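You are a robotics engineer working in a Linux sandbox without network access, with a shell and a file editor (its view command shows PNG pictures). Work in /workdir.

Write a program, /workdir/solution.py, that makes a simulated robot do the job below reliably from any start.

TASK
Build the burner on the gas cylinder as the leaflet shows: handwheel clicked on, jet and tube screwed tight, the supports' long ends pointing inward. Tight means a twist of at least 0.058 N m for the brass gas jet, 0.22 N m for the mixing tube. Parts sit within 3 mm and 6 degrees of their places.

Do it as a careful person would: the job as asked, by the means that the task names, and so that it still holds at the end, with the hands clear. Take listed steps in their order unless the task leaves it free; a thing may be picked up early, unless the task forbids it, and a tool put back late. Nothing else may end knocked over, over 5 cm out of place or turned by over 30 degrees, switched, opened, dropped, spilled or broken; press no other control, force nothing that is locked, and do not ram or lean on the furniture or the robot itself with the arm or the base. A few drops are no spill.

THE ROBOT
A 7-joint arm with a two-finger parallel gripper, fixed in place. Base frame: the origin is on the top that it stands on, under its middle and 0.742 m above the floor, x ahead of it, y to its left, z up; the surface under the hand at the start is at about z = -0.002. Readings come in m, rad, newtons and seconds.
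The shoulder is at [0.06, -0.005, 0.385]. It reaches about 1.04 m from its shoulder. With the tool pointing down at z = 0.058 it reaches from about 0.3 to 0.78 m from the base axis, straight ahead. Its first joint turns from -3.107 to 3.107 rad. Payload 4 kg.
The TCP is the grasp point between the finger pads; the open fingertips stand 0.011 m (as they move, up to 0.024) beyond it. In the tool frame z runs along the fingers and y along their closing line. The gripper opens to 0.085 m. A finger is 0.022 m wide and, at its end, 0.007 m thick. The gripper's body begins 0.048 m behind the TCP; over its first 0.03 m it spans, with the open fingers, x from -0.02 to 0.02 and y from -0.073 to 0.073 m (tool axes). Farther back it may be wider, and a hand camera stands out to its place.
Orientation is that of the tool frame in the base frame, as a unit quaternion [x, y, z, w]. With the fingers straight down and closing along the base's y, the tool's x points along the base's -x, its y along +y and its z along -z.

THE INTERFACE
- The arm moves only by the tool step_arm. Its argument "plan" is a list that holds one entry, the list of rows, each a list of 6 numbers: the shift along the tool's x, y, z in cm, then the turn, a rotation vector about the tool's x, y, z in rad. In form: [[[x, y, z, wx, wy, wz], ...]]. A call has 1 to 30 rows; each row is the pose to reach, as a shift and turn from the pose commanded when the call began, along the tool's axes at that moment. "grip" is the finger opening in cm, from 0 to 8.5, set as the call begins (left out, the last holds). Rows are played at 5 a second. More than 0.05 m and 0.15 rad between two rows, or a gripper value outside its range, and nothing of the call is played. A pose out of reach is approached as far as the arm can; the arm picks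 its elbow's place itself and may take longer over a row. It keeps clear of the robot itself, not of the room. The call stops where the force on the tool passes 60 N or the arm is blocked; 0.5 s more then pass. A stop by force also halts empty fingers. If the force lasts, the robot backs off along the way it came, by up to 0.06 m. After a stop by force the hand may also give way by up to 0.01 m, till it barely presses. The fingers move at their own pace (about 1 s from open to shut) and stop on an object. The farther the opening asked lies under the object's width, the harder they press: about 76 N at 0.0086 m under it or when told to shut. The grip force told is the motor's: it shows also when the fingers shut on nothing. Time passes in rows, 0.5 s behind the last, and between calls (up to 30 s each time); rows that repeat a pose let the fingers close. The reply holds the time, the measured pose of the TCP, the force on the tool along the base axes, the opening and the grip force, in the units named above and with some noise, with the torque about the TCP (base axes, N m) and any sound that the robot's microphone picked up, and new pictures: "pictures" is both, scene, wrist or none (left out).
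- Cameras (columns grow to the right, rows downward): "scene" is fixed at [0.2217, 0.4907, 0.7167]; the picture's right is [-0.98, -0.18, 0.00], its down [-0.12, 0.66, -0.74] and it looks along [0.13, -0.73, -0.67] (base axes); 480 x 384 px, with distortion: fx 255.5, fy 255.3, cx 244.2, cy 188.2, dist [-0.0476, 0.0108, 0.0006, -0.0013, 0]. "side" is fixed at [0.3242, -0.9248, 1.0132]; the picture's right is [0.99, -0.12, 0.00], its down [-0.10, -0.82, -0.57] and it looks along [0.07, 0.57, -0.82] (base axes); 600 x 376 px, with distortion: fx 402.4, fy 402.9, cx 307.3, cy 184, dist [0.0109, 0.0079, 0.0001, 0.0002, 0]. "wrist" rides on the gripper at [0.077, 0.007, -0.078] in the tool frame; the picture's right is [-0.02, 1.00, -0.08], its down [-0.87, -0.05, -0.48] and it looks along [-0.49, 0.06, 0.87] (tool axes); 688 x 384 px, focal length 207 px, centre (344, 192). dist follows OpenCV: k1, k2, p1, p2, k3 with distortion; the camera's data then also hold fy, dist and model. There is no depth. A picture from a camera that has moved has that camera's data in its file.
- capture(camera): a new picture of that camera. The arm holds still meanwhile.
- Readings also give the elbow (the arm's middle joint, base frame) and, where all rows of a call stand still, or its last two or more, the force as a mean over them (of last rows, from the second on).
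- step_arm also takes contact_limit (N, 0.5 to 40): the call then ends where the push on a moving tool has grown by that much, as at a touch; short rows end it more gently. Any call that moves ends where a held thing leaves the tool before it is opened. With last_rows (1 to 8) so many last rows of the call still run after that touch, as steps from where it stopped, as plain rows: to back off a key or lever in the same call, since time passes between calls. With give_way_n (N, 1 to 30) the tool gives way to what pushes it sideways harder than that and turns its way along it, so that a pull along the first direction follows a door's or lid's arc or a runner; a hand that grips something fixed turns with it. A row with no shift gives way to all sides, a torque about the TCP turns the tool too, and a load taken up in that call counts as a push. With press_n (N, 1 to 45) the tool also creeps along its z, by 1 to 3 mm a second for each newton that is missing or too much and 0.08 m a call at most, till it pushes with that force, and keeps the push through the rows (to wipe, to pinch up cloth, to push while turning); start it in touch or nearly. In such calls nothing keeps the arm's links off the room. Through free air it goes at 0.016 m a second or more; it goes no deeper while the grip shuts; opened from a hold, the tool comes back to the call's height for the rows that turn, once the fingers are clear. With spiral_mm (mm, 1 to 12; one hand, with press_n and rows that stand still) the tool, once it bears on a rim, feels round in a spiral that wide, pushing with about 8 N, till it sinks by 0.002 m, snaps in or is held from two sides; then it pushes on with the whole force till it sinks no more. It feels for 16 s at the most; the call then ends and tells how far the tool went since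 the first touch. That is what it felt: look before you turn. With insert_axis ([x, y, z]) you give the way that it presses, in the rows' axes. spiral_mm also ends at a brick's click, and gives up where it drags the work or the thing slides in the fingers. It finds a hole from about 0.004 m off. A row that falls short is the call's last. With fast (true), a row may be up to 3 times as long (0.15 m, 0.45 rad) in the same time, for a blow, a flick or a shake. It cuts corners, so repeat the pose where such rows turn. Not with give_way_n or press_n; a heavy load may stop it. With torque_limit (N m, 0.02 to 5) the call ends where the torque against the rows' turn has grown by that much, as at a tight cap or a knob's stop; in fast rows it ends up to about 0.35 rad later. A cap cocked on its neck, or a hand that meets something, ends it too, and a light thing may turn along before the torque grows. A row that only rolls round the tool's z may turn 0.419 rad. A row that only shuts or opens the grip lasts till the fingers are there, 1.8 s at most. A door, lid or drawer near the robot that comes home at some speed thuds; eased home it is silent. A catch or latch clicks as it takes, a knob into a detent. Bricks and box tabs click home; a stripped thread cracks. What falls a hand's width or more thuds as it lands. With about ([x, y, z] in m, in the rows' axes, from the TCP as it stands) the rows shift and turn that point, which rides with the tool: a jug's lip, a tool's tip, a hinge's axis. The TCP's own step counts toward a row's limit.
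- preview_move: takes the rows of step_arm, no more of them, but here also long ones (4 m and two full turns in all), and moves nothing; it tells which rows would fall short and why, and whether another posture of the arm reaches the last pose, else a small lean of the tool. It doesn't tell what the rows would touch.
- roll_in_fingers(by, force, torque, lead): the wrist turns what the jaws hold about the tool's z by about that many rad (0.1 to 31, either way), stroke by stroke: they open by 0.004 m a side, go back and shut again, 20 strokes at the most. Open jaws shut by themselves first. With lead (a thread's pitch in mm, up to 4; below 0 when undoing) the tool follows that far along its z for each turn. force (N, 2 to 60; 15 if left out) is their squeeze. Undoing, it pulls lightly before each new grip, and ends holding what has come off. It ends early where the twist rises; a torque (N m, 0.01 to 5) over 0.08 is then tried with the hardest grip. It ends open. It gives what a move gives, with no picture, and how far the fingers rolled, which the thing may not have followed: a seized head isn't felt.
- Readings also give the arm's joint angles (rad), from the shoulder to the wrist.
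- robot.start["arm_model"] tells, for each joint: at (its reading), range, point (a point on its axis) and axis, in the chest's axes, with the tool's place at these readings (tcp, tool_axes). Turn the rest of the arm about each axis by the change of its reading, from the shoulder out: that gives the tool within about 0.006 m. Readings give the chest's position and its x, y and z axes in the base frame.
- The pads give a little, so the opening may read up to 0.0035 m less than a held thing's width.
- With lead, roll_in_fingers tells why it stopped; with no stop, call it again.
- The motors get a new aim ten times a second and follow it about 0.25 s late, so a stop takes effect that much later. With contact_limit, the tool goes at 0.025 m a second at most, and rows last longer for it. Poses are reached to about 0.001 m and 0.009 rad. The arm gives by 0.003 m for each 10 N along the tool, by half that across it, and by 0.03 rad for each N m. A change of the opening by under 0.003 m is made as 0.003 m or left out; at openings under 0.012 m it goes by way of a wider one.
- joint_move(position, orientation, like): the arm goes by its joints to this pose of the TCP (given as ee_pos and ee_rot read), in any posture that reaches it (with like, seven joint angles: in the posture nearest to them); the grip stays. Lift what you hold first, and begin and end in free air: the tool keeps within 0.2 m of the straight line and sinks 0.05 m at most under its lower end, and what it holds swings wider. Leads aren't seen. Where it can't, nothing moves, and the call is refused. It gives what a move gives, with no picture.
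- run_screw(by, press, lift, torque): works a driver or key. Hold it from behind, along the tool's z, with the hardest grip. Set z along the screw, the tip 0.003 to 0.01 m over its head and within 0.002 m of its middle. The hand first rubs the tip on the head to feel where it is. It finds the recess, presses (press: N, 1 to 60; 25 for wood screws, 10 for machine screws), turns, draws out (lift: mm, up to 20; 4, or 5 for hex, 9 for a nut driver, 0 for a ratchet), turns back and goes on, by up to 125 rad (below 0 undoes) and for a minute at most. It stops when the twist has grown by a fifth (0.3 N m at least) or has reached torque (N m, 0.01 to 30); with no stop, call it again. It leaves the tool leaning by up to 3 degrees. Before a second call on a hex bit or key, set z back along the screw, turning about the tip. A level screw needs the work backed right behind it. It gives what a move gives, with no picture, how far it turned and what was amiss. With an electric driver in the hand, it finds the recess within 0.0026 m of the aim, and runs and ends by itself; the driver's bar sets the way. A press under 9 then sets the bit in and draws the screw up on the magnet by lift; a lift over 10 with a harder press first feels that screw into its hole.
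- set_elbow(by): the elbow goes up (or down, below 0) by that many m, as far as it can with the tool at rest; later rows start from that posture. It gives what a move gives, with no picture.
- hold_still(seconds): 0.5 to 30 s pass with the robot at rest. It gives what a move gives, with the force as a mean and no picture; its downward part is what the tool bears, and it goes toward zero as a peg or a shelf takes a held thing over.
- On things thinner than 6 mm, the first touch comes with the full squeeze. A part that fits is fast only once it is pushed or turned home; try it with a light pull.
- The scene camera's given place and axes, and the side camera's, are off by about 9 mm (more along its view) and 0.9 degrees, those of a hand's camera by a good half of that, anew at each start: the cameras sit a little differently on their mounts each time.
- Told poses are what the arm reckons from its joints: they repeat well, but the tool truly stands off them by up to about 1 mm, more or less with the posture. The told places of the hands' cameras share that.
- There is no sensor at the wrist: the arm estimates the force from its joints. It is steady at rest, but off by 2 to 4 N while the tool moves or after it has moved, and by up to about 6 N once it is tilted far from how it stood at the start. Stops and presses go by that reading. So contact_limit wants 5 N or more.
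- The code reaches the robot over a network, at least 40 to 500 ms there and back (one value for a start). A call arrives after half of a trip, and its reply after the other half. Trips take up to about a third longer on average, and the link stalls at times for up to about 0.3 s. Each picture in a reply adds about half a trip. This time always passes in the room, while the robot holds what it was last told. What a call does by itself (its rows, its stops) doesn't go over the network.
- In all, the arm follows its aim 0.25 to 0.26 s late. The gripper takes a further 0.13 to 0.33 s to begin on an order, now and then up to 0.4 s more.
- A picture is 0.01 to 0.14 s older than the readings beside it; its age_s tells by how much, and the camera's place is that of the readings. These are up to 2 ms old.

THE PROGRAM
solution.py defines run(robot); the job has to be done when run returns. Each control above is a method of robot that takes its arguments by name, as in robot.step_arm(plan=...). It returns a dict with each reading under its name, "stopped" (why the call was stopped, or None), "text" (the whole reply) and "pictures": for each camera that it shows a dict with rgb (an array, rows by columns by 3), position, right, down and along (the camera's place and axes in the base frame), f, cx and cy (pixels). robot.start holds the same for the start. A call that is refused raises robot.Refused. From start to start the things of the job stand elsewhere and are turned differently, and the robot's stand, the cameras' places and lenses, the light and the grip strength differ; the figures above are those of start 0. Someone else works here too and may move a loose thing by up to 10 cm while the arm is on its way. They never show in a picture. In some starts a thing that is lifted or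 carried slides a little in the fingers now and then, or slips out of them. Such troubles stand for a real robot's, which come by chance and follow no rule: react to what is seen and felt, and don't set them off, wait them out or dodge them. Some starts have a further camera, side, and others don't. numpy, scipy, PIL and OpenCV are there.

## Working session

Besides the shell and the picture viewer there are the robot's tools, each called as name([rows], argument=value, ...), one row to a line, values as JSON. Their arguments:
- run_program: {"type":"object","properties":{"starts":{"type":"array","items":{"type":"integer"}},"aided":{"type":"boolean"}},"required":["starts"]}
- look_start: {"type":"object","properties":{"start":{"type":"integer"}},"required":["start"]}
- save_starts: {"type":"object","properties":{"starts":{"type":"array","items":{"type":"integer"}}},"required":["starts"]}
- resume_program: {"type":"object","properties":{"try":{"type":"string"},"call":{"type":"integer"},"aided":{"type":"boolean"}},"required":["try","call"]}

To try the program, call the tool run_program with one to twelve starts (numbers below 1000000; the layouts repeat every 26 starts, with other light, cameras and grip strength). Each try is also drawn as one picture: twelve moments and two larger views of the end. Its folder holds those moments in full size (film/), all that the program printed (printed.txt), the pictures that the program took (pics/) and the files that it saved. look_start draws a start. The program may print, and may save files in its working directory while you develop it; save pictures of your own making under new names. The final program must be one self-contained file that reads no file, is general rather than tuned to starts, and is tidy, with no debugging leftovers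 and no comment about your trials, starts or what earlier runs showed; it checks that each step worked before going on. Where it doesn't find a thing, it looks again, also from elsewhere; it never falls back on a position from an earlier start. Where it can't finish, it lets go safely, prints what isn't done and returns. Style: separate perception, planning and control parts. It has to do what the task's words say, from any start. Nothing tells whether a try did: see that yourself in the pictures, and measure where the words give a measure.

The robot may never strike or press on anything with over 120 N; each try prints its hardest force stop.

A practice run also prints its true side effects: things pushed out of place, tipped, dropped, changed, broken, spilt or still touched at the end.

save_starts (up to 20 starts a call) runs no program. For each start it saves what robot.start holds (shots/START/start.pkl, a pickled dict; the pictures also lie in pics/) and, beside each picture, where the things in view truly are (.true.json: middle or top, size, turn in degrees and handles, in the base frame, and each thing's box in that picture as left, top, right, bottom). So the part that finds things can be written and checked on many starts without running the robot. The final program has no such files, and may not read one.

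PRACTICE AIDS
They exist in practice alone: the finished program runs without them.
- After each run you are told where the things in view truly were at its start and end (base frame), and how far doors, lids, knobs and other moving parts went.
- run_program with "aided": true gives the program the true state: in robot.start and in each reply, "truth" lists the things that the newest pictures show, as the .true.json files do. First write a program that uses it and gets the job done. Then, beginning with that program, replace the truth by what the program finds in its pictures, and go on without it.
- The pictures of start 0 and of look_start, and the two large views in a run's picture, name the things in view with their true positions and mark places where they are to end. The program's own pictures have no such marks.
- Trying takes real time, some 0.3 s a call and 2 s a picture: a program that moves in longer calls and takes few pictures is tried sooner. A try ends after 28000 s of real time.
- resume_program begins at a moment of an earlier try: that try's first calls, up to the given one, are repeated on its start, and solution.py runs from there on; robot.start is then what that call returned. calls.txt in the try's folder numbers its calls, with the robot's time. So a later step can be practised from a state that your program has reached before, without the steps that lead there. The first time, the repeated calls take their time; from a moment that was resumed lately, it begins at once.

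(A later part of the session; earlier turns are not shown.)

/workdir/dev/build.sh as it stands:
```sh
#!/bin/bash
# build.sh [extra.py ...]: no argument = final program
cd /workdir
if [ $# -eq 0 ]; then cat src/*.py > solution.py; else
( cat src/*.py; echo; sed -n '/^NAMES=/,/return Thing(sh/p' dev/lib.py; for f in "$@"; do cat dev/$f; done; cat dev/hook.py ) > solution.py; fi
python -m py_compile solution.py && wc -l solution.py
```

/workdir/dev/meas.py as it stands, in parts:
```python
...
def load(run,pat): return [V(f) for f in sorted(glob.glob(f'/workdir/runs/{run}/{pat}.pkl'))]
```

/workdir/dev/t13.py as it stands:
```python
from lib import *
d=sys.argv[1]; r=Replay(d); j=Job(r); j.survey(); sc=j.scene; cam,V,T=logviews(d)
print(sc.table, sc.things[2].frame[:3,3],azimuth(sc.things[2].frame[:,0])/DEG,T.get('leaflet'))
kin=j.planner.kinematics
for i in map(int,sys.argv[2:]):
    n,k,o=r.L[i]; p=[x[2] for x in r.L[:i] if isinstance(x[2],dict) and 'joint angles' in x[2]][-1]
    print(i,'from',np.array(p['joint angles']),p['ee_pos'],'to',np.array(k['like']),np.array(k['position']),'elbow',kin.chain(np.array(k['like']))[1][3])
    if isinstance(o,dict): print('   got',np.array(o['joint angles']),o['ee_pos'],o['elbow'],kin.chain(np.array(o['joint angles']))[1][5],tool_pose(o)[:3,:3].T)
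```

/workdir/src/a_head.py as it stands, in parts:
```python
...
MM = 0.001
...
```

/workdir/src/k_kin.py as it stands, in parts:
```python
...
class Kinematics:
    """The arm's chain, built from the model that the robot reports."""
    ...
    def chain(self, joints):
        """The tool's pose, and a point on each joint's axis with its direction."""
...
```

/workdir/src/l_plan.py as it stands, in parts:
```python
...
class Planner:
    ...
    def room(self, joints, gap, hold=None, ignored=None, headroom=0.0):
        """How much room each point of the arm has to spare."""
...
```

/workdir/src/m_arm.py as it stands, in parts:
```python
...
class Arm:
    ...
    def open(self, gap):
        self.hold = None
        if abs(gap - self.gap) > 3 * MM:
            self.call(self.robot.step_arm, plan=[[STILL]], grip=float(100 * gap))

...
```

```bash
cd /workdir/dev && cat >> t13.py <<'EOF'
    a,b=np.array(p['joint angles']),np.array(k['like']); sc.floor=sc.level
    for f in np.linspace(0,1,11):
        q=a+f*(b-a); print(round(f,1),kin.chain(q)[0][:3,3],round(j.planner.room(q,.085).min()/MM))
    print(j.planner.room(np.array(o['joint angles']),.085).min()/MM,p['time'],o['text'])
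EOF
python t13.py 018_start59 41 | tail -28; python - <<'EOF'
from lib import *
for d in sorted(glob.glob('../runs/01[78]*')):
    L=pickle.load(open(d+'/log.pkl','rb')); p=None
    for i,(n,k,o) in enumerate(L):
        if not isinstance(o,dict) or 'joint angles' not in o: continue
        if n=='joint_move':
            e=np.array(o['joint angles'])-k['like']; dq=np.array(k['like'])-p['joint angles']; dt=o['time']-p['time']
            if np.abs(e).max()>.12: print(d[-2:],i,np.array(k['like']),e,'dt %.1f exp %.1f'%(dt,.8+2.95*np.abs(dq).max()))
        p=o
EOF
```

```text
41 from [-0.815  0.761 -0.03   1.976  0.25   0.703  1.627] [0.2606, -0.2637, 0.1063] to [-0.493  0.678  0.     2.08  -2.252 -0.358  0.18 ] [ 0.397 -0.276  0.127] elbow [ 0.29  -0.13   0.712]
   got [-0.775  0.77   0.01   2.054 -0.757  0.243  1.068] [0.4029, -0.2709, 0.0858] [0.2651, -0.2091, 0.6867] [ 0.338 -0.275  0.388] [[ 0.884 -0.431  0.183]
 [-0.419 -0.902 -0.102]
 [ 0.209  0.014 -0.978]]
0.0 [ 0.26  -0.264  0.106] 18
0.1 [ 0.318 -0.238  0.099] 26
0.2 [ 0.373 -0.225  0.099] 29
0.3 [ 0.421 -0.226  0.104] 37
0.4 [ 0.458 -0.237  0.111] 42
0.5 [ 0.48  -0.254  0.119] 44
0.6 [ 0.488 -0.273  0.126] 41
0.7 [ 0.481 -0.289  0.129] 44
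0.8 [ 0.461 -0.297  0.13 ] 30
0.9 [ 0.431 -0.293  0.129] 17
1.0 [ 0.397 -0.276  0.127] 34
-5.166293587640283 86.9 time: 93.2
ee_pos: [0.4029, -0.2709, 0.0858]
ee_rot: [0.97, -0.219, 0.101, -0.03]
contact_force: [2.9, 1.7, -4.0]
torque: [0.26, 0.11, 0.08]
finger_gap: 0.0845
finger_force: 0.1
joint angles: [-0.775, 0.77, 0.01, 2.054, -0.757, 0.243, 1.068]
elbow: [0.2651, -0.2091, 0.6867]
chest position: [-0.0001, -0.0002, 0.3847]
chest axes: [[1.0, -0.0003, 0.0], [0.0003, 1.0, 0.0], [0.0, 0.0, 1.0]]
stops so far: 1
stopped: the arm was blocked (hand on something outside); the commanded pose is now the measured one
54 22 [-1.283 -0.052  0.     2.034  0.     1.16   1.807] [ 0.173 -0.004  0.171  0.005  0.007 -0.001 -0.002] dt 2.4 exp 1.7
56 16 [-0.588  0.069  0.     1.991  0.085  1.386  2.654] [ 0.138 -0.004  0.14   0.006 -0.003 -0.004  0.004] dt 5.3 exp 5.2
59 41 [-0.493  0.678  0.     2.08  -2.252 -0.358  0.18 ] [-0.282  0.092  0.01  -0.026  1.495  0.601  0.888] dt 6.3 exp 8.2
61 30 [-0.691  0.048  0.     2.285 -0.427  0.682 -2.657] [ 0.132 -0.006  0.138  0.008 -0.013 -0.003  0.018] dt 5.6 exp 5.5
63 13 [ 0.847 -0.054  0.     2.057  0.     1.139  1.247] [-0.126  0.    -0.12  -0.001 -0.007 -0.003  0.011] dt 3.3 exp 3.4
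64 16 [ 0.259 -0.001  0.     2.014  0.     1.128  1.312] [ 0.153 -0.004  0.155  0.007 -0.    -0.001  0.   ] dt 3.6 exp 3.4
66 13 [ 1.503 -0.028  0.     1.998 -0.     1.171 -0.456] [-0.217  0.005 -0.213 -0.007 -0.003  0.002  0.006] dt 7.1 exp 6.5
```

```bash
cd /workdir/dev && python - <<'EOF'
import pickle
L=pickle.load(open('../runs/018_start59/log.pkl','rb'))
open('../solution.py','w').write('''
def run(robot):
    o=robot.joint_move(**%r)
    print(o['time'],o['ee_pos'],o['joint angles'],o['stopped'])
'''%L[41][1])
EOF
sed -n 39,42p ../runs/018_start59/calls.txt
```

```text
39 86.9 s joint_move
40 87.0 s capture
41 93.2 s joint_move
42 95.3 s hold_still
```

resume_program(try="018_start59", call=40, aided=true)

```text
start 59: the program ran to its end; ended at 92 s after 1 calls; force stops 0; side effects: none; picture: runs/019_start59/film.png
truly, at the start (base frame, m): wind shield middle [0.225, -0.251, 0.004], turned 101.0 degrees; brass burner head middle [0.387, -0.309, 0.005], turned -60.0 degrees; black burner cap middle [0.315, -0.014, 0.0], turned -80.0 degrees; pan support middle [0.505, -0.708, 0.056], turned 56.0 degrees; pan support middle [0.458, -0.677, 0.056], turned 56.0 degrees; pan support middle [0.412, -0.646, 0.056], turned 56.0 degrees; red handwheel middle [0.407, -0.105, 0.018], turned -50.0 degrees; brass gas jet middle [0.52, -0.257, -0.001], turned 135.0 degrees; mixing tube middle [0.489, -0.379, 0.005], turned 55.0 degrees
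truly, at the end (base frame, m): wind shield middle [0.225, -0.251, 0.004], turned 101.0 degrees; brass burner head middle [0.387, -0.309, 0.005], turned -60.0 degrees; black burner cap middle [0.315, -0.014, 0.0], turned -80.0 degrees; pan support middle [0.505, -0.708, 0.056], turned 56.0 degrees; pan support middle [0.458, -0.677, 0.056], turned 56.0 degrees; pan support middle [0.412, -0.646, 0.056], turned 56.0 degrees; red handwheel middle [0.407, -0.105, 0.018], turned -50.0 degrees; brass gas jet middle [0.52, -0.257, -0.001], turned 135.0 degrees; mixing tube middle [0.489, -0.379, 0.005], turned 55.0 degrees; parts board middle [0.44, -0.141, 0.004], turned 130.0 degrees; slotted block middle [0.464, -0.669, 0.011], turned 56.0 degrees
91.4 [0.4013, -0.2734, 0.0866] [-0.756, 0.764, 0.031, 2.061, -0.784, 0.234, 1.07] the arm was blocked (hand on something outside); the commanded pose is now the measured one
```

```bash
cd /workdir/runs/019_start59; ls film; python -c "
import cv2,glob,numpy as np
fs=sorted(glob.glob('film/*.png')); ims=[cv2.imread(f) for f in fs][:12]; print(ims[0].shape)
h,w=ims[0].shape[:2]
ims=[cv2.resize(i,(480,int(480*h/w))) for i in ims]
while len(ims)%4: ims.append(ims[0]*0)
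cv2.imwrite('/workdir/dev/v.png',np.vstack([np.hstack(ims[i:i+4]) for i in range(0,len(ims),4)]))"
```

```text
00_0s.png
01_5s.png
02_15s.png
03_21s.png
04_28s.png
05_35s.png
06_58s.png
07_67s.png
08_78s.png
09_84s.png
10_91s.png
11_92s.png
(400, 640, 3)
```

View /workdir/dev/v.png

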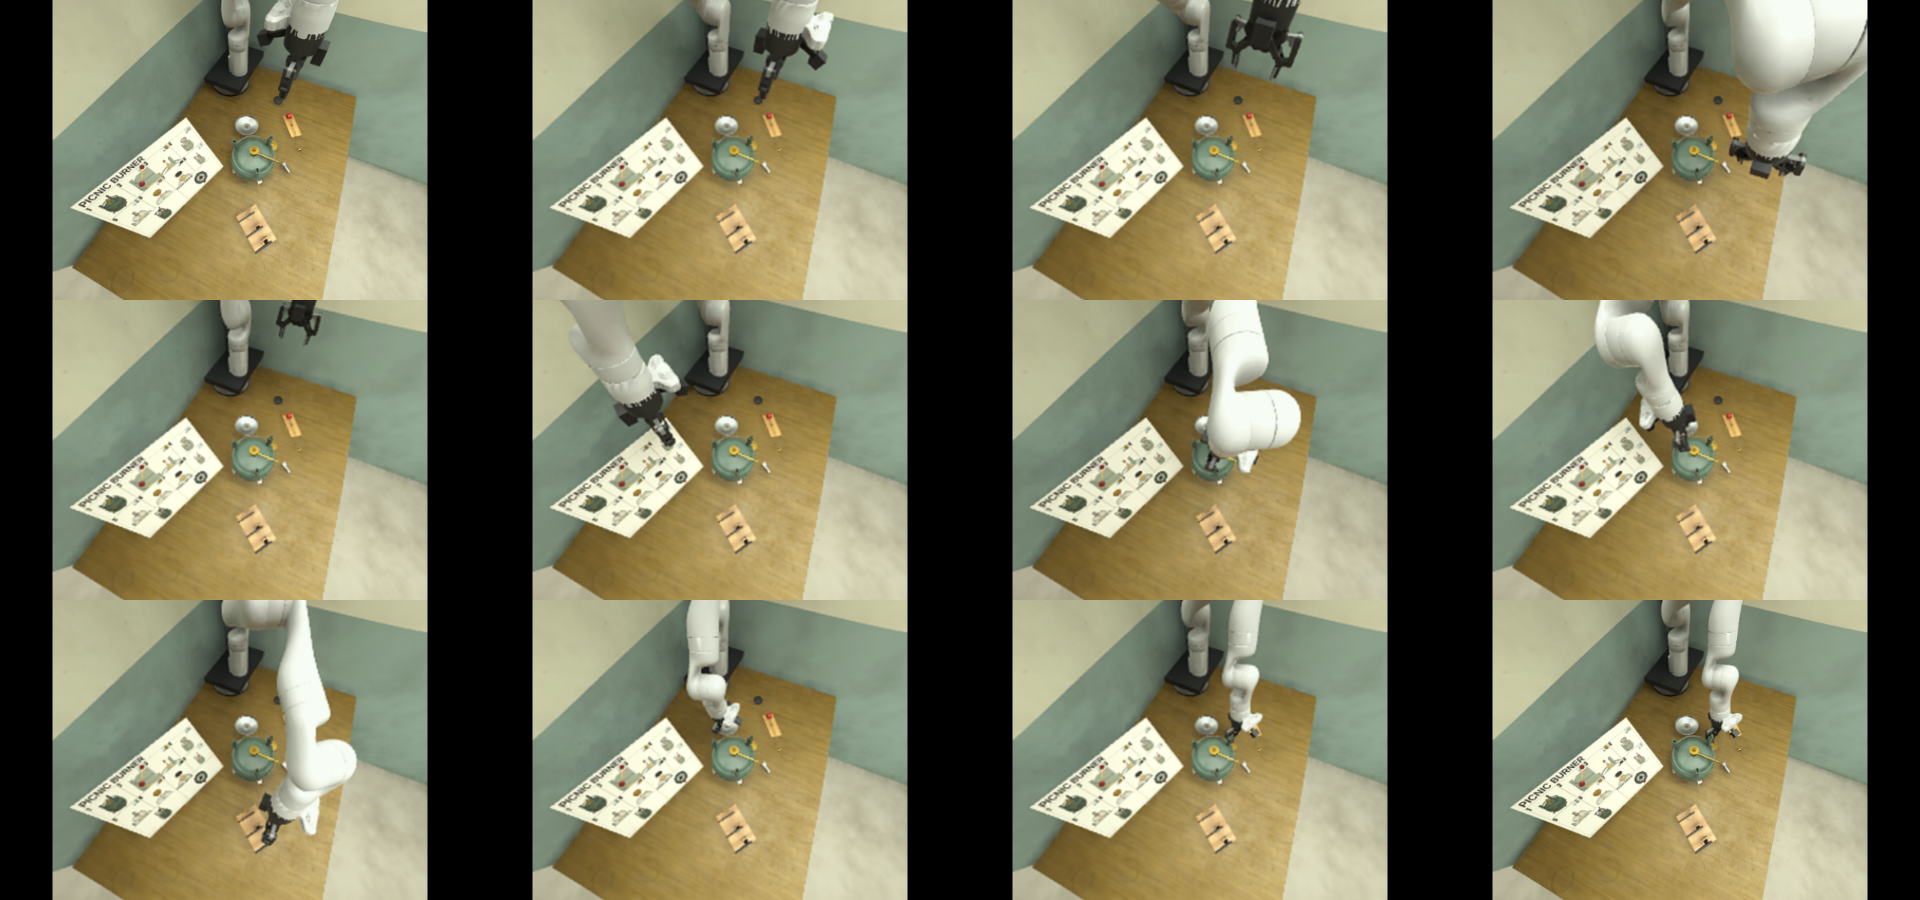

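```bash
cd /workdir/dev && cat > y1.py <<'EOF'


def run(robot):
    kin=Kinematics(robot.start); a=np.array(robot.start['joint angles']); b=np.array([-0.493,0.678,0.,2.08,-2.252,-0.358,0.18]); t=[robot.start['time']]
    def jm(q):
        T=kin.chain(q)[0]; o=robot.joint_move(position=T[:3,3].tolist(),like=q.tolist(),orientation=Rotation.from_matrix(T[:3,:3]).as_quat().tolist())
        print('%.1f'%(o['time']-t[0]),np.array(o['joint angles'])-q,o['ee_pos']); t[0]=o['time']
    for f in (.2,.45,.6,.8,.9):
        print(f); jm(a+f*(b-a)); jm(a+.2*(b-a)); jm(a)
EOF
./build.sh y1.py
```

```text
1396 solution.py
```

resume_program(try="018_start59", call=40)

```text
start 59: the program ran to its end; ended at 142 s after 15 calls; force stops 0; side effects: none; picture: runs/020_start59/film.png
truly, at the start (base frame, m): wind shield middle [0.225, -0.251, 0.004], turned 101.0 degrees; brass burner head middle [0.387, -0.309, 0.005], turned -60.0 degrees; black burner cap middle [0.315, -0.014, 0.0], turned -80.0 degrees; pan support middle [0.505, -0.708, 0.056], turned 56.0 degrees; pan support middle [0.458, -0.677, 0.056], turned 56.0 degrees; pan support middle [0.412, -0.646, 0.056], turned 56.0 degrees; red handwheel middle [0.407, -0.105, 0.018], turned -50.0 degrees; brass gas jet middle [0.52, -0.257, -0.001], turned 135.0 degrees; mixing tube middle [0.489, -0.379, 0.005], turned 55.0 degrees
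truly, at the end (base frame, m): wind shield middle [0.225, -0.251, 0.004], turned 101.0 degrees; brass burner head middle [0.387, -0.309, 0.005], turned -60.0 degrees; black burner cap middle [0.315, -0.014, 0.0], turned -80.0 degrees; pan support middle [0.505, -0.708, 0.056], turned 56.0 degrees; pan support middle [0.458, -0.677, 0.056], turned 56.0 degrees; pan support middle [0.412, -0.646, 0.056], turned 56.0 degrees; red handwheel middle [0.407, -0.105, 0.018], turned -50.0 degrees; brass gas jet middle [0.52, -0.257, -0.001], turned 135.0 degrees; mixing tube middle [0.489, -0.379, 0.005], turned 55.0 degrees; parts board middle [0.44, -0.141, 0.004], turned 130.0 degrees; leaflet middle [0.066, -0.663, 0.123], turned 72.0 degrees
0.2
2.3 [-0.008  0.001 -0.011  0.003  0.009 -0.006 -0.01 ] [0.3734, -0.225, 0.0992]
0.9 [-0.008  0.001 -0.013  0.003  0.009 -0.008 -0.008] [0.3734, -0.2252, 0.0992]
2.3 [-0.005  0.    -0.008  0.     0.007  0.002 -0.007] [0.2601, -0.2638, 0.1065]
0.45
4.0 [-0.011  0.002 -0.013 -0.004  0.03  -0.004 -0.031] [0.4711, -0.2451, 0.1151]
2.6 [ 0.004 -0.     0.007  0.005 -0.015 -0.006  0.018] [0.3728, -0.2252, 0.099]
2.3 [-0.007  0.    -0.005  0.    -0.002  0.002  0.003] [0.26, -0.2636, 0.1071]
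0.6
5.3 [-0.01   0.001 -0.016 -0.003  0.097 -0.01  -0.097] [0.4885, -0.2733, 0.1256]
3.7 [ 0.009  0.001  0.012 -0.002 -0.015  0.005  0.013] [0.3733, -0.2258, 0.0991]
2.3 [ 0.002  0.     0.006  0.001 -0.006 -0.003  0.007] [0.2594, -0.264, 0.1062]
0.8
6.6 [-0.008  0.    -0.013  0.002  0.038 -0.008 -0.038] [0.4607, -0.2971, 0.1308]
5.1 [ 0.014 -0.     0.017  0.003 -0.021 -0.001  0.018] [0.3733, -0.2253, 0.0989]
2.3 [-0.004 -0.004 -0.001  0.005  0.    -0.007  0.003] [0.2602, -0.2645, 0.1068]
0.9
7.3 [-0.027  0.002 -0.039  0.     0.051 -0.022 -0.042] [0.4312, -0.2931, 0.129]
5.8 [ 0.006 -0.     0.008  0.003 -0.017 -0.004  0.013] [0.3734, -0.2259, 0.0991]
2.3 [-0.004  0.    -0.003  0.     0.005 -0.001 -0.005] [0.2596, -0.2642, 0.1062]
calls 16 sim 142.1 cpu 0
```

```bash
cd /workdir && ls src dev runs | head -150 && wc -l src/*.py && cat src/a_head.py src/b_solids.py
```

```text
dev:
base0.py
base1.py
build.sh
c1.py
corr0.npy
cyl0.pkl
hook.py
lib.py
m1.py
m2.py
m3.py
m4.py
m5.py
m_scene0.png
m_scene1.png
m_scene2.png
m_side0.png
m_side1.png
m_side2.png
m_wrist0.png
m_wrist1.png
m_wrist2.png
meas.py
mont.py
pp.sh
survey.py
survey.txt
t1.py
t10.py
t11.py
t12.py
t13.py
t2.py
t3.py
t4.py
t5.py
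t6.py
t7.py
t8.py
t9.py
tri.py
v.png
v2.png
x0.py
x1.py
x2.py
x3.py
x4.py
x5.py
x6.py
x7.py
y0.py
y1.py

runs:
002_start1
004_start0
005_start0
006_start0
007_start27
007_start28
007_start29
007_start30
007_start31
007_start32
007_start33
007_start34
007_start35
007_start36
007_start37
007_start38
008_start39
008_start40
008_start41
008_start42
008_start43
008_start44
008_start45
008_start46
008_start47
008_start48
008_start49
008_start50
009_start0
010_start0
011_start0
012_start0
013_start0
014_start0
015_start0
016_start0
017_start52
017_start53
017_start54
017_start55
018_start56
018_start57
018_start58
018_start59
018_start60
018_start61
018_start62
018_start63
018_start64
018_start65
018_start66
018_start67
019_start59
020_start59

src:
a_head.py
b_solids.py
c_things.py
d_views.py
e_scene.py
h_known.py
k_kin.py
l_plan.py
m_arm.py
p_job.py
  135 src/a_head.py
  169 src/b_solids.py
  147 src/c_things.py
  248 src/d_views.py
  156 src/e_scene.py
   30 src/h_known.py
   76 src/k_kin.py
  216 src/l_plan.py
   98 src/m_arm.py
   71 src/p_job.py
 1346 total
"""Builds the picnic burner on its gas cylinder.

The file has five parts: geometry (small helpers and the shapes of the things), perception
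(finding and measuring things with the wrist camera), planning (postures, clearances, grasps),
control (moving the arm) and the job itself. Lengths are in metres and angles in radians;
poses are 4 x 4 matrices in the base frame unless their name says otherwise.
"""
import collections
import functools
import itertools

import cv2
import numpy as np
from scipy import ndimage
from scipy.linalg import expm
from scipy.spatial.transform import Rotation

# ======================================================================================
# Geometry
# ======================================================================================

MM = 0.001
DEG = np.pi / 180
EX, EY, EZ = np.eye(3)


def first(row):
    return row[0]


def norm(v):
    return np.linalg.norm(v, axis=-1)


def unit(v):
    v = np.asarray(v, float)
    return v / np.maximum(norm(v), 1e-12)[..., None]


def wrap(angle):
    return (angle + np.pi) % (2 * np.pi) - np.pi


def heading(angle):
    """The level unit vector at this angle from the x axis."""
    return np.array([np.cos(angle), np.sin(angle), 0.0])


def azimuth(v):
    return np.arctan2(v[1], v[0])


def angle_between(a, b):
    return np.arccos(np.clip(unit(a) @ unit(b), -1, 1))


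def rotation(vector):
    return cv2.Rodrigues(np.asarray(vector, float))[0]


def rotation_vector(matrix):
    return Rotation.from_matrix(matrix).as_rotvec()


def pose(position=(0, 0, 0), axes=None):
    result = np.eye(4)
    result[:3, 3] = position
    if axes is not None:
        result[:3, :3] = axes
    return result


def axes_from(z, x_hint):
    """Right-handed axes with the given z, and x as near to the hint as can be."""
    z = unit(z)
    y = unit(np.cross(z, x_hint))
    return np.column_stack([np.cross(y, z), y, z])


def inverse(frame):
    return np.linalg.inv(frame)


def sized(frame, scale):
    """The frame with its axes stretched: the frame of a thing carries the thing's size."""
    return frame @ np.diag([scale, scale, scale, 1.0])


def size_of(frame):
    return norm(frame[:3, 0])


def rigid(frame):
    return sized(frame, 1 / size_of(frame))


def apply(frame, points):
    return np.asarray(points, float) @ frame[:3, :3].T + frame[:3, 3]


def shifted(frame, offset):
    return pose(frame[:3, 3] + offset, frame[:3, :3])


def turned(frame, vector, about=None):
    """The frame turned by a rotation vector about a point (its own origin if left out)."""
    about = frame[:3, 3] if about is None else about
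    turn = rotation(vector)
    return pose(about + turn @ (frame[:3, 3] - about), turn @ frame[:3, :3])


def difference(start, end):
    """The shift and the rotation vector that lead from one pose to another."""
    return end[:3, 3] - start[:3, 3], rotation_vector(rigid(end)[:3, :3] @ rigid(start)[:3, :3].T)


def straight_path(start, end, step, turn_step):
    """Evenly spaced poses after start, up to and including end."""
    shift, turn = difference(start, end)
    count = int(np.ceil(max(norm(shift) / step, norm(turn) / turn_step, 1)))
    return [shifted(turned(start, turn * k / count), shift * k / count) for k in range(1, count + 1)]


def around(count):
    """So many angles, evenly spread over a full turn."""
    return np.arange(count) * 2 * np.pi / count


def lattice(*spans):
    """All offsets on a grid; each span is a direction, how far to go both ways, and the step."""
    offsets = np.zeros((1, 3))
    for direction, reach, step in spans:
        row = np.outer(np.arange(-round(reach / step), round(reach / step) + 1) * step, direction)
        offsets = (offsets[:, None] + row).reshape(-1, 3)
    return offsets


SKIN = 0.2 * MM  # solids are this much smaller for sight tests, so that they don't hide their own edges


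def inset(polygon, by):
    """A counter-clockwise polygon with its sides moved inward."""
    sides = unit(np.roll(polygon, -1, axis=0) - polygon)
    inward = np.column_stack([-sides[:, 1], sides[:, 0]])
    before = np.roll(inward, 1, axis=0)
    return polygon + by * (inward + before) / (1 + np.sum(inward * before, axis=1))[:, None]


def polygon_distance(points, polygon):
    """How far points in a plane lie outside a polygon (below 0 inside)."""
    sides = np.roll(polygon, -1, axis=0) - polygon
    x, y = points[..., :1] - polygon[:, 0], points[..., 1:] - polygon[:, 1]
    share = np.clip((x * sides[:, 0] + y * sides[:, 1]) / np.sum(sides ** 2, axis=1), 0, 1)
    gap = np.hypot(x - share * sides[:, 0], y - share * sides[:, 1]).min(axis=-1)
    crossed = ((y >= 0) != (y >= sides[:, 1])) & ((x * sides[:, 1] < y * sides[:, 0]) == (sides[:, 1] > 0))
    return np.where(crossed.sum(axis=-1) % 2, -gap, gap)


def line_samples(start, end, spacing):
    """Points along a line, short of its ends, with the line's direction."""
    count = max(1, int(round(norm(end - start) / spacing)))
    share = (np.arange(count) + 1) / (count + 1)
    return start + share[:, None] * (end - start), np.tile(unit(end - start), (count, 1))


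class Turned:
    """A solid of revolution about z. The profile is (radius, height) in mm, counter-clockwise."""

    def __init__(self, profile, place=None, smooth=()):
        self.profile = np.array(profile, float) * MM
        self.place = np.eye(4) if place is None else place
        self.smooth = smooth
        self.core = inset(self.profile, SKIN)
        self.core[self.profile[:, 0] == 0, 0] = 0
        self.corners = np.array([r * heading(angle) + z * EZ for r, z in self.profile for angle in around(16)])

    def distance(self, points):
        return polygon_distance(np.stack([norm(points[..., :2]) + 1e-9, points[..., 2]], axis=-1), self.profile)

    def edges(self, eye, spacing):
        """The rims, and the lines along which the walls turn away from the eye."""
        for k, (radius, height) in enumerate(self.profile):
            if radius > 0 and k not in self.smooth:
                angles = np.linspace(0, 2 * np.pi, max(8, int(2 * np.pi * radius / spacing)), endpoint=False)
                cos, sin = np.cos(angles), np.sin(angles)
                yield (np.column_stack([radius * cos, radius * sin, height + 0 * cos]),
                       np.column_stack([-sin, cos, 0 * cos]))
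        for (r0, z0), (r1, z1) in zip(self.profile, np.roll(self.profile, -1, axis=0)):
            if z1 - z0 < SKIN:
                continue
            cosine = (r0 + (r1 - r0) / (z1 - z0) * (eye[2] - z0)) / max(norm(eye[:2]), 1e-9)
            for side in (1, -1) if abs(cosine) < 1 else ():
                outward = heading(azimuth(eye) + side * np.arccos(cosine))
                yield line_samples(r0 * outward + z0 * EZ, r1 * outward + z1 * EZ, spacing)

    def hides(self, points, eye):
        """Which of the lines from the points to the eye pass through the solid."""
        (r0, z0), (dr, dz) = self.core.T, (np.roll(self.core, -1, axis=0) - self.core).T
        start, way = points[:, None, :], (eye - points)[:, None, :]
        level, slope = dz * r0 + dr * (start[..., 2] - z0), dr * way[..., 2]
        a = dz ** 2 * np.sum(way[..., :2] ** 2, -1) - slope ** 2
        b = dz ** 2 * np.sum(start[..., :2] * way[..., :2], -1) - level * slope
        c = dz ** 2 * np.sum(start[..., :2] ** 2, -1) - level ** 2
        root = np.sqrt(np.maximum(b * b - a * c, 0))
        hidden = np.zeros(len(points), bool)
        for side in (1, -1):
            share = (side * root - b) / np.where(np.abs(a) < 1e-30, 1e-30, a)
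            hit = start + share[..., None] * way
            r, z = norm(hit[..., :2]) - r0, hit[..., 2] - z0
            along = (r * dr + z * dz) / (dr ** 2 + dz ** 2)
            on_wall = (np.abs(r * dz - z * dr) < 1e-6 * np.hypot(dr, dz)) & (along >= 0) & (along <= 1)
            hidden |= np.any(on_wall & (share > 0) & (share < 1), axis=1)
        return hidden


class Prism:
    """A convex outline in x and y (mm, counter-clockwise), drawn out between two heights."""

    def __init__(self, outline, bottom, top, place=None, plain=()):
        self.outline = np.array(outline, float) * MM
        self.heights = bottom * MM, top * MM
        self.place = np.eye(4) if place is None else place
        self.plain = plain
        sides = unit(np.roll(self.outline, -1, axis=0) - self.outline)
        self.normals = np.vstack([np.column_stack([sides[:, 1], -sides[:, 0], 0 * sides[:, 0]]), EZ, -EZ])
        self.offsets = np.r_[np.sum(self.normals[:-2, :2] * self.outline, axis=1), top * MM, -bottom * MM]
        self.corners = np.array([(x, y, z) for x, y in self.outline for z in self.heights])

    def distance(self, points):
        aside = polygon_distance(points[..., :2], self.outline)
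        beyond = np.maximum(self.heights[0] - points[..., 2], points[..., 2] - self.heights[1])
        return np.where((aside > 0) & (beyond > 0), np.hypot(aside, beyond), np.maximum(aside, beyond))

    def edges(self, eye, spacing):
        for k, (a, b) in enumerate(zip(self.outline, np.roll(self.outline, -1, axis=0))):
            yield line_samples(np.r_[a, self.heights[0]], np.r_[a, self.heights[1]], spacing)
            for height in () if k in self.plain else self.heights:
                yield line_samples(np.r_[a, height], np.r_[b, height], spacing)

    def hides(self, points, eye):
        room = self.offsets - SKIN - points @ self.normals.T
        rate = (eye - points) @ self.normals.T
        share = room / np.where(np.abs(rate) < 1e-12, 1e-12, rate)
        return np.where(rate < 0, share, 0).max(axis=1) < np.where(rate >= 0, share, 1).min(axis=1)


class Mouth:
    """The outline (mm) of an opening in a level face."""

    def __init__(self, outline, height, place=None):
        self.corners = np.array([(x, y, height) for x, y in outline]) * MM
        self.place = np.eye(4) if place is None else place

    def distance(self, points):
        return np.full(points.shape[:-1], np.inf)

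    def edges(self, eye, spacing):
        return [line_samples(a, b, spacing) for a, b in zip(self.corners, np.roll(self.corners, -1, axis=0))]

    def hides(self, points, eye):
        return np.zeros(len(points), bool)


class Shape:
    """A rigid thing made of solids, which knows the edges that it shows to an eye."""

    def __init__(self, *solids):
        self.solids = solids
        self.hulls = [apply(solid.place, solid.corners) for solid in solids]
        self.corners = np.vstack(self.hulls)
        self.middle = (self.corners.min(axis=0) + self.corners.max(axis=0)) / 2
        self.reach = norm(self.corners - self.middle).max()

    def distance(self, points):
        return np.min([solid.distance(apply(inverse(solid.place), points)) for solid in self.solids], axis=0)

    def filling(self):
        """About a hundred points spread through the shape."""
        points = self.middle + lattice(*[(axis, self.reach, self.reach / 16) for axis in rotation((0.3, 0.2, 0.1))])
        points = points[self.distance(points) < 0]
        return points[np.linspace(0, len(points) - 1, 100).astype(int)]

    def hides(self, points, eye):
        hidden = np.zeros(len(points), bool)
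        for solid in self.solids:
            local = inverse(solid.place)
            hidden |= solid.hides(apply(local, points), apply(local, eye))
        return hidden

    def edges(self, eye, spacing):
        """Points on the visible edges, and the edges' directions there."""
        points, directions = [], []
        for solid in self.solids:
            for p, d in solid.edges(apply(inverse(solid.place), eye), spacing):
                points.append(apply(solid.place, p))
                directions.append(d @ solid.place[:3, :3].T)
        points, directions = np.vstack(points), np.vstack(directions)
        shown = ~self.hides(points, eye)
        return points[shown], directions[shown]


def rectangle(x0, x1, y0, y1):
    return [(x0, y0), (x1, y0), (x1, y1), (x0, y1)]
```

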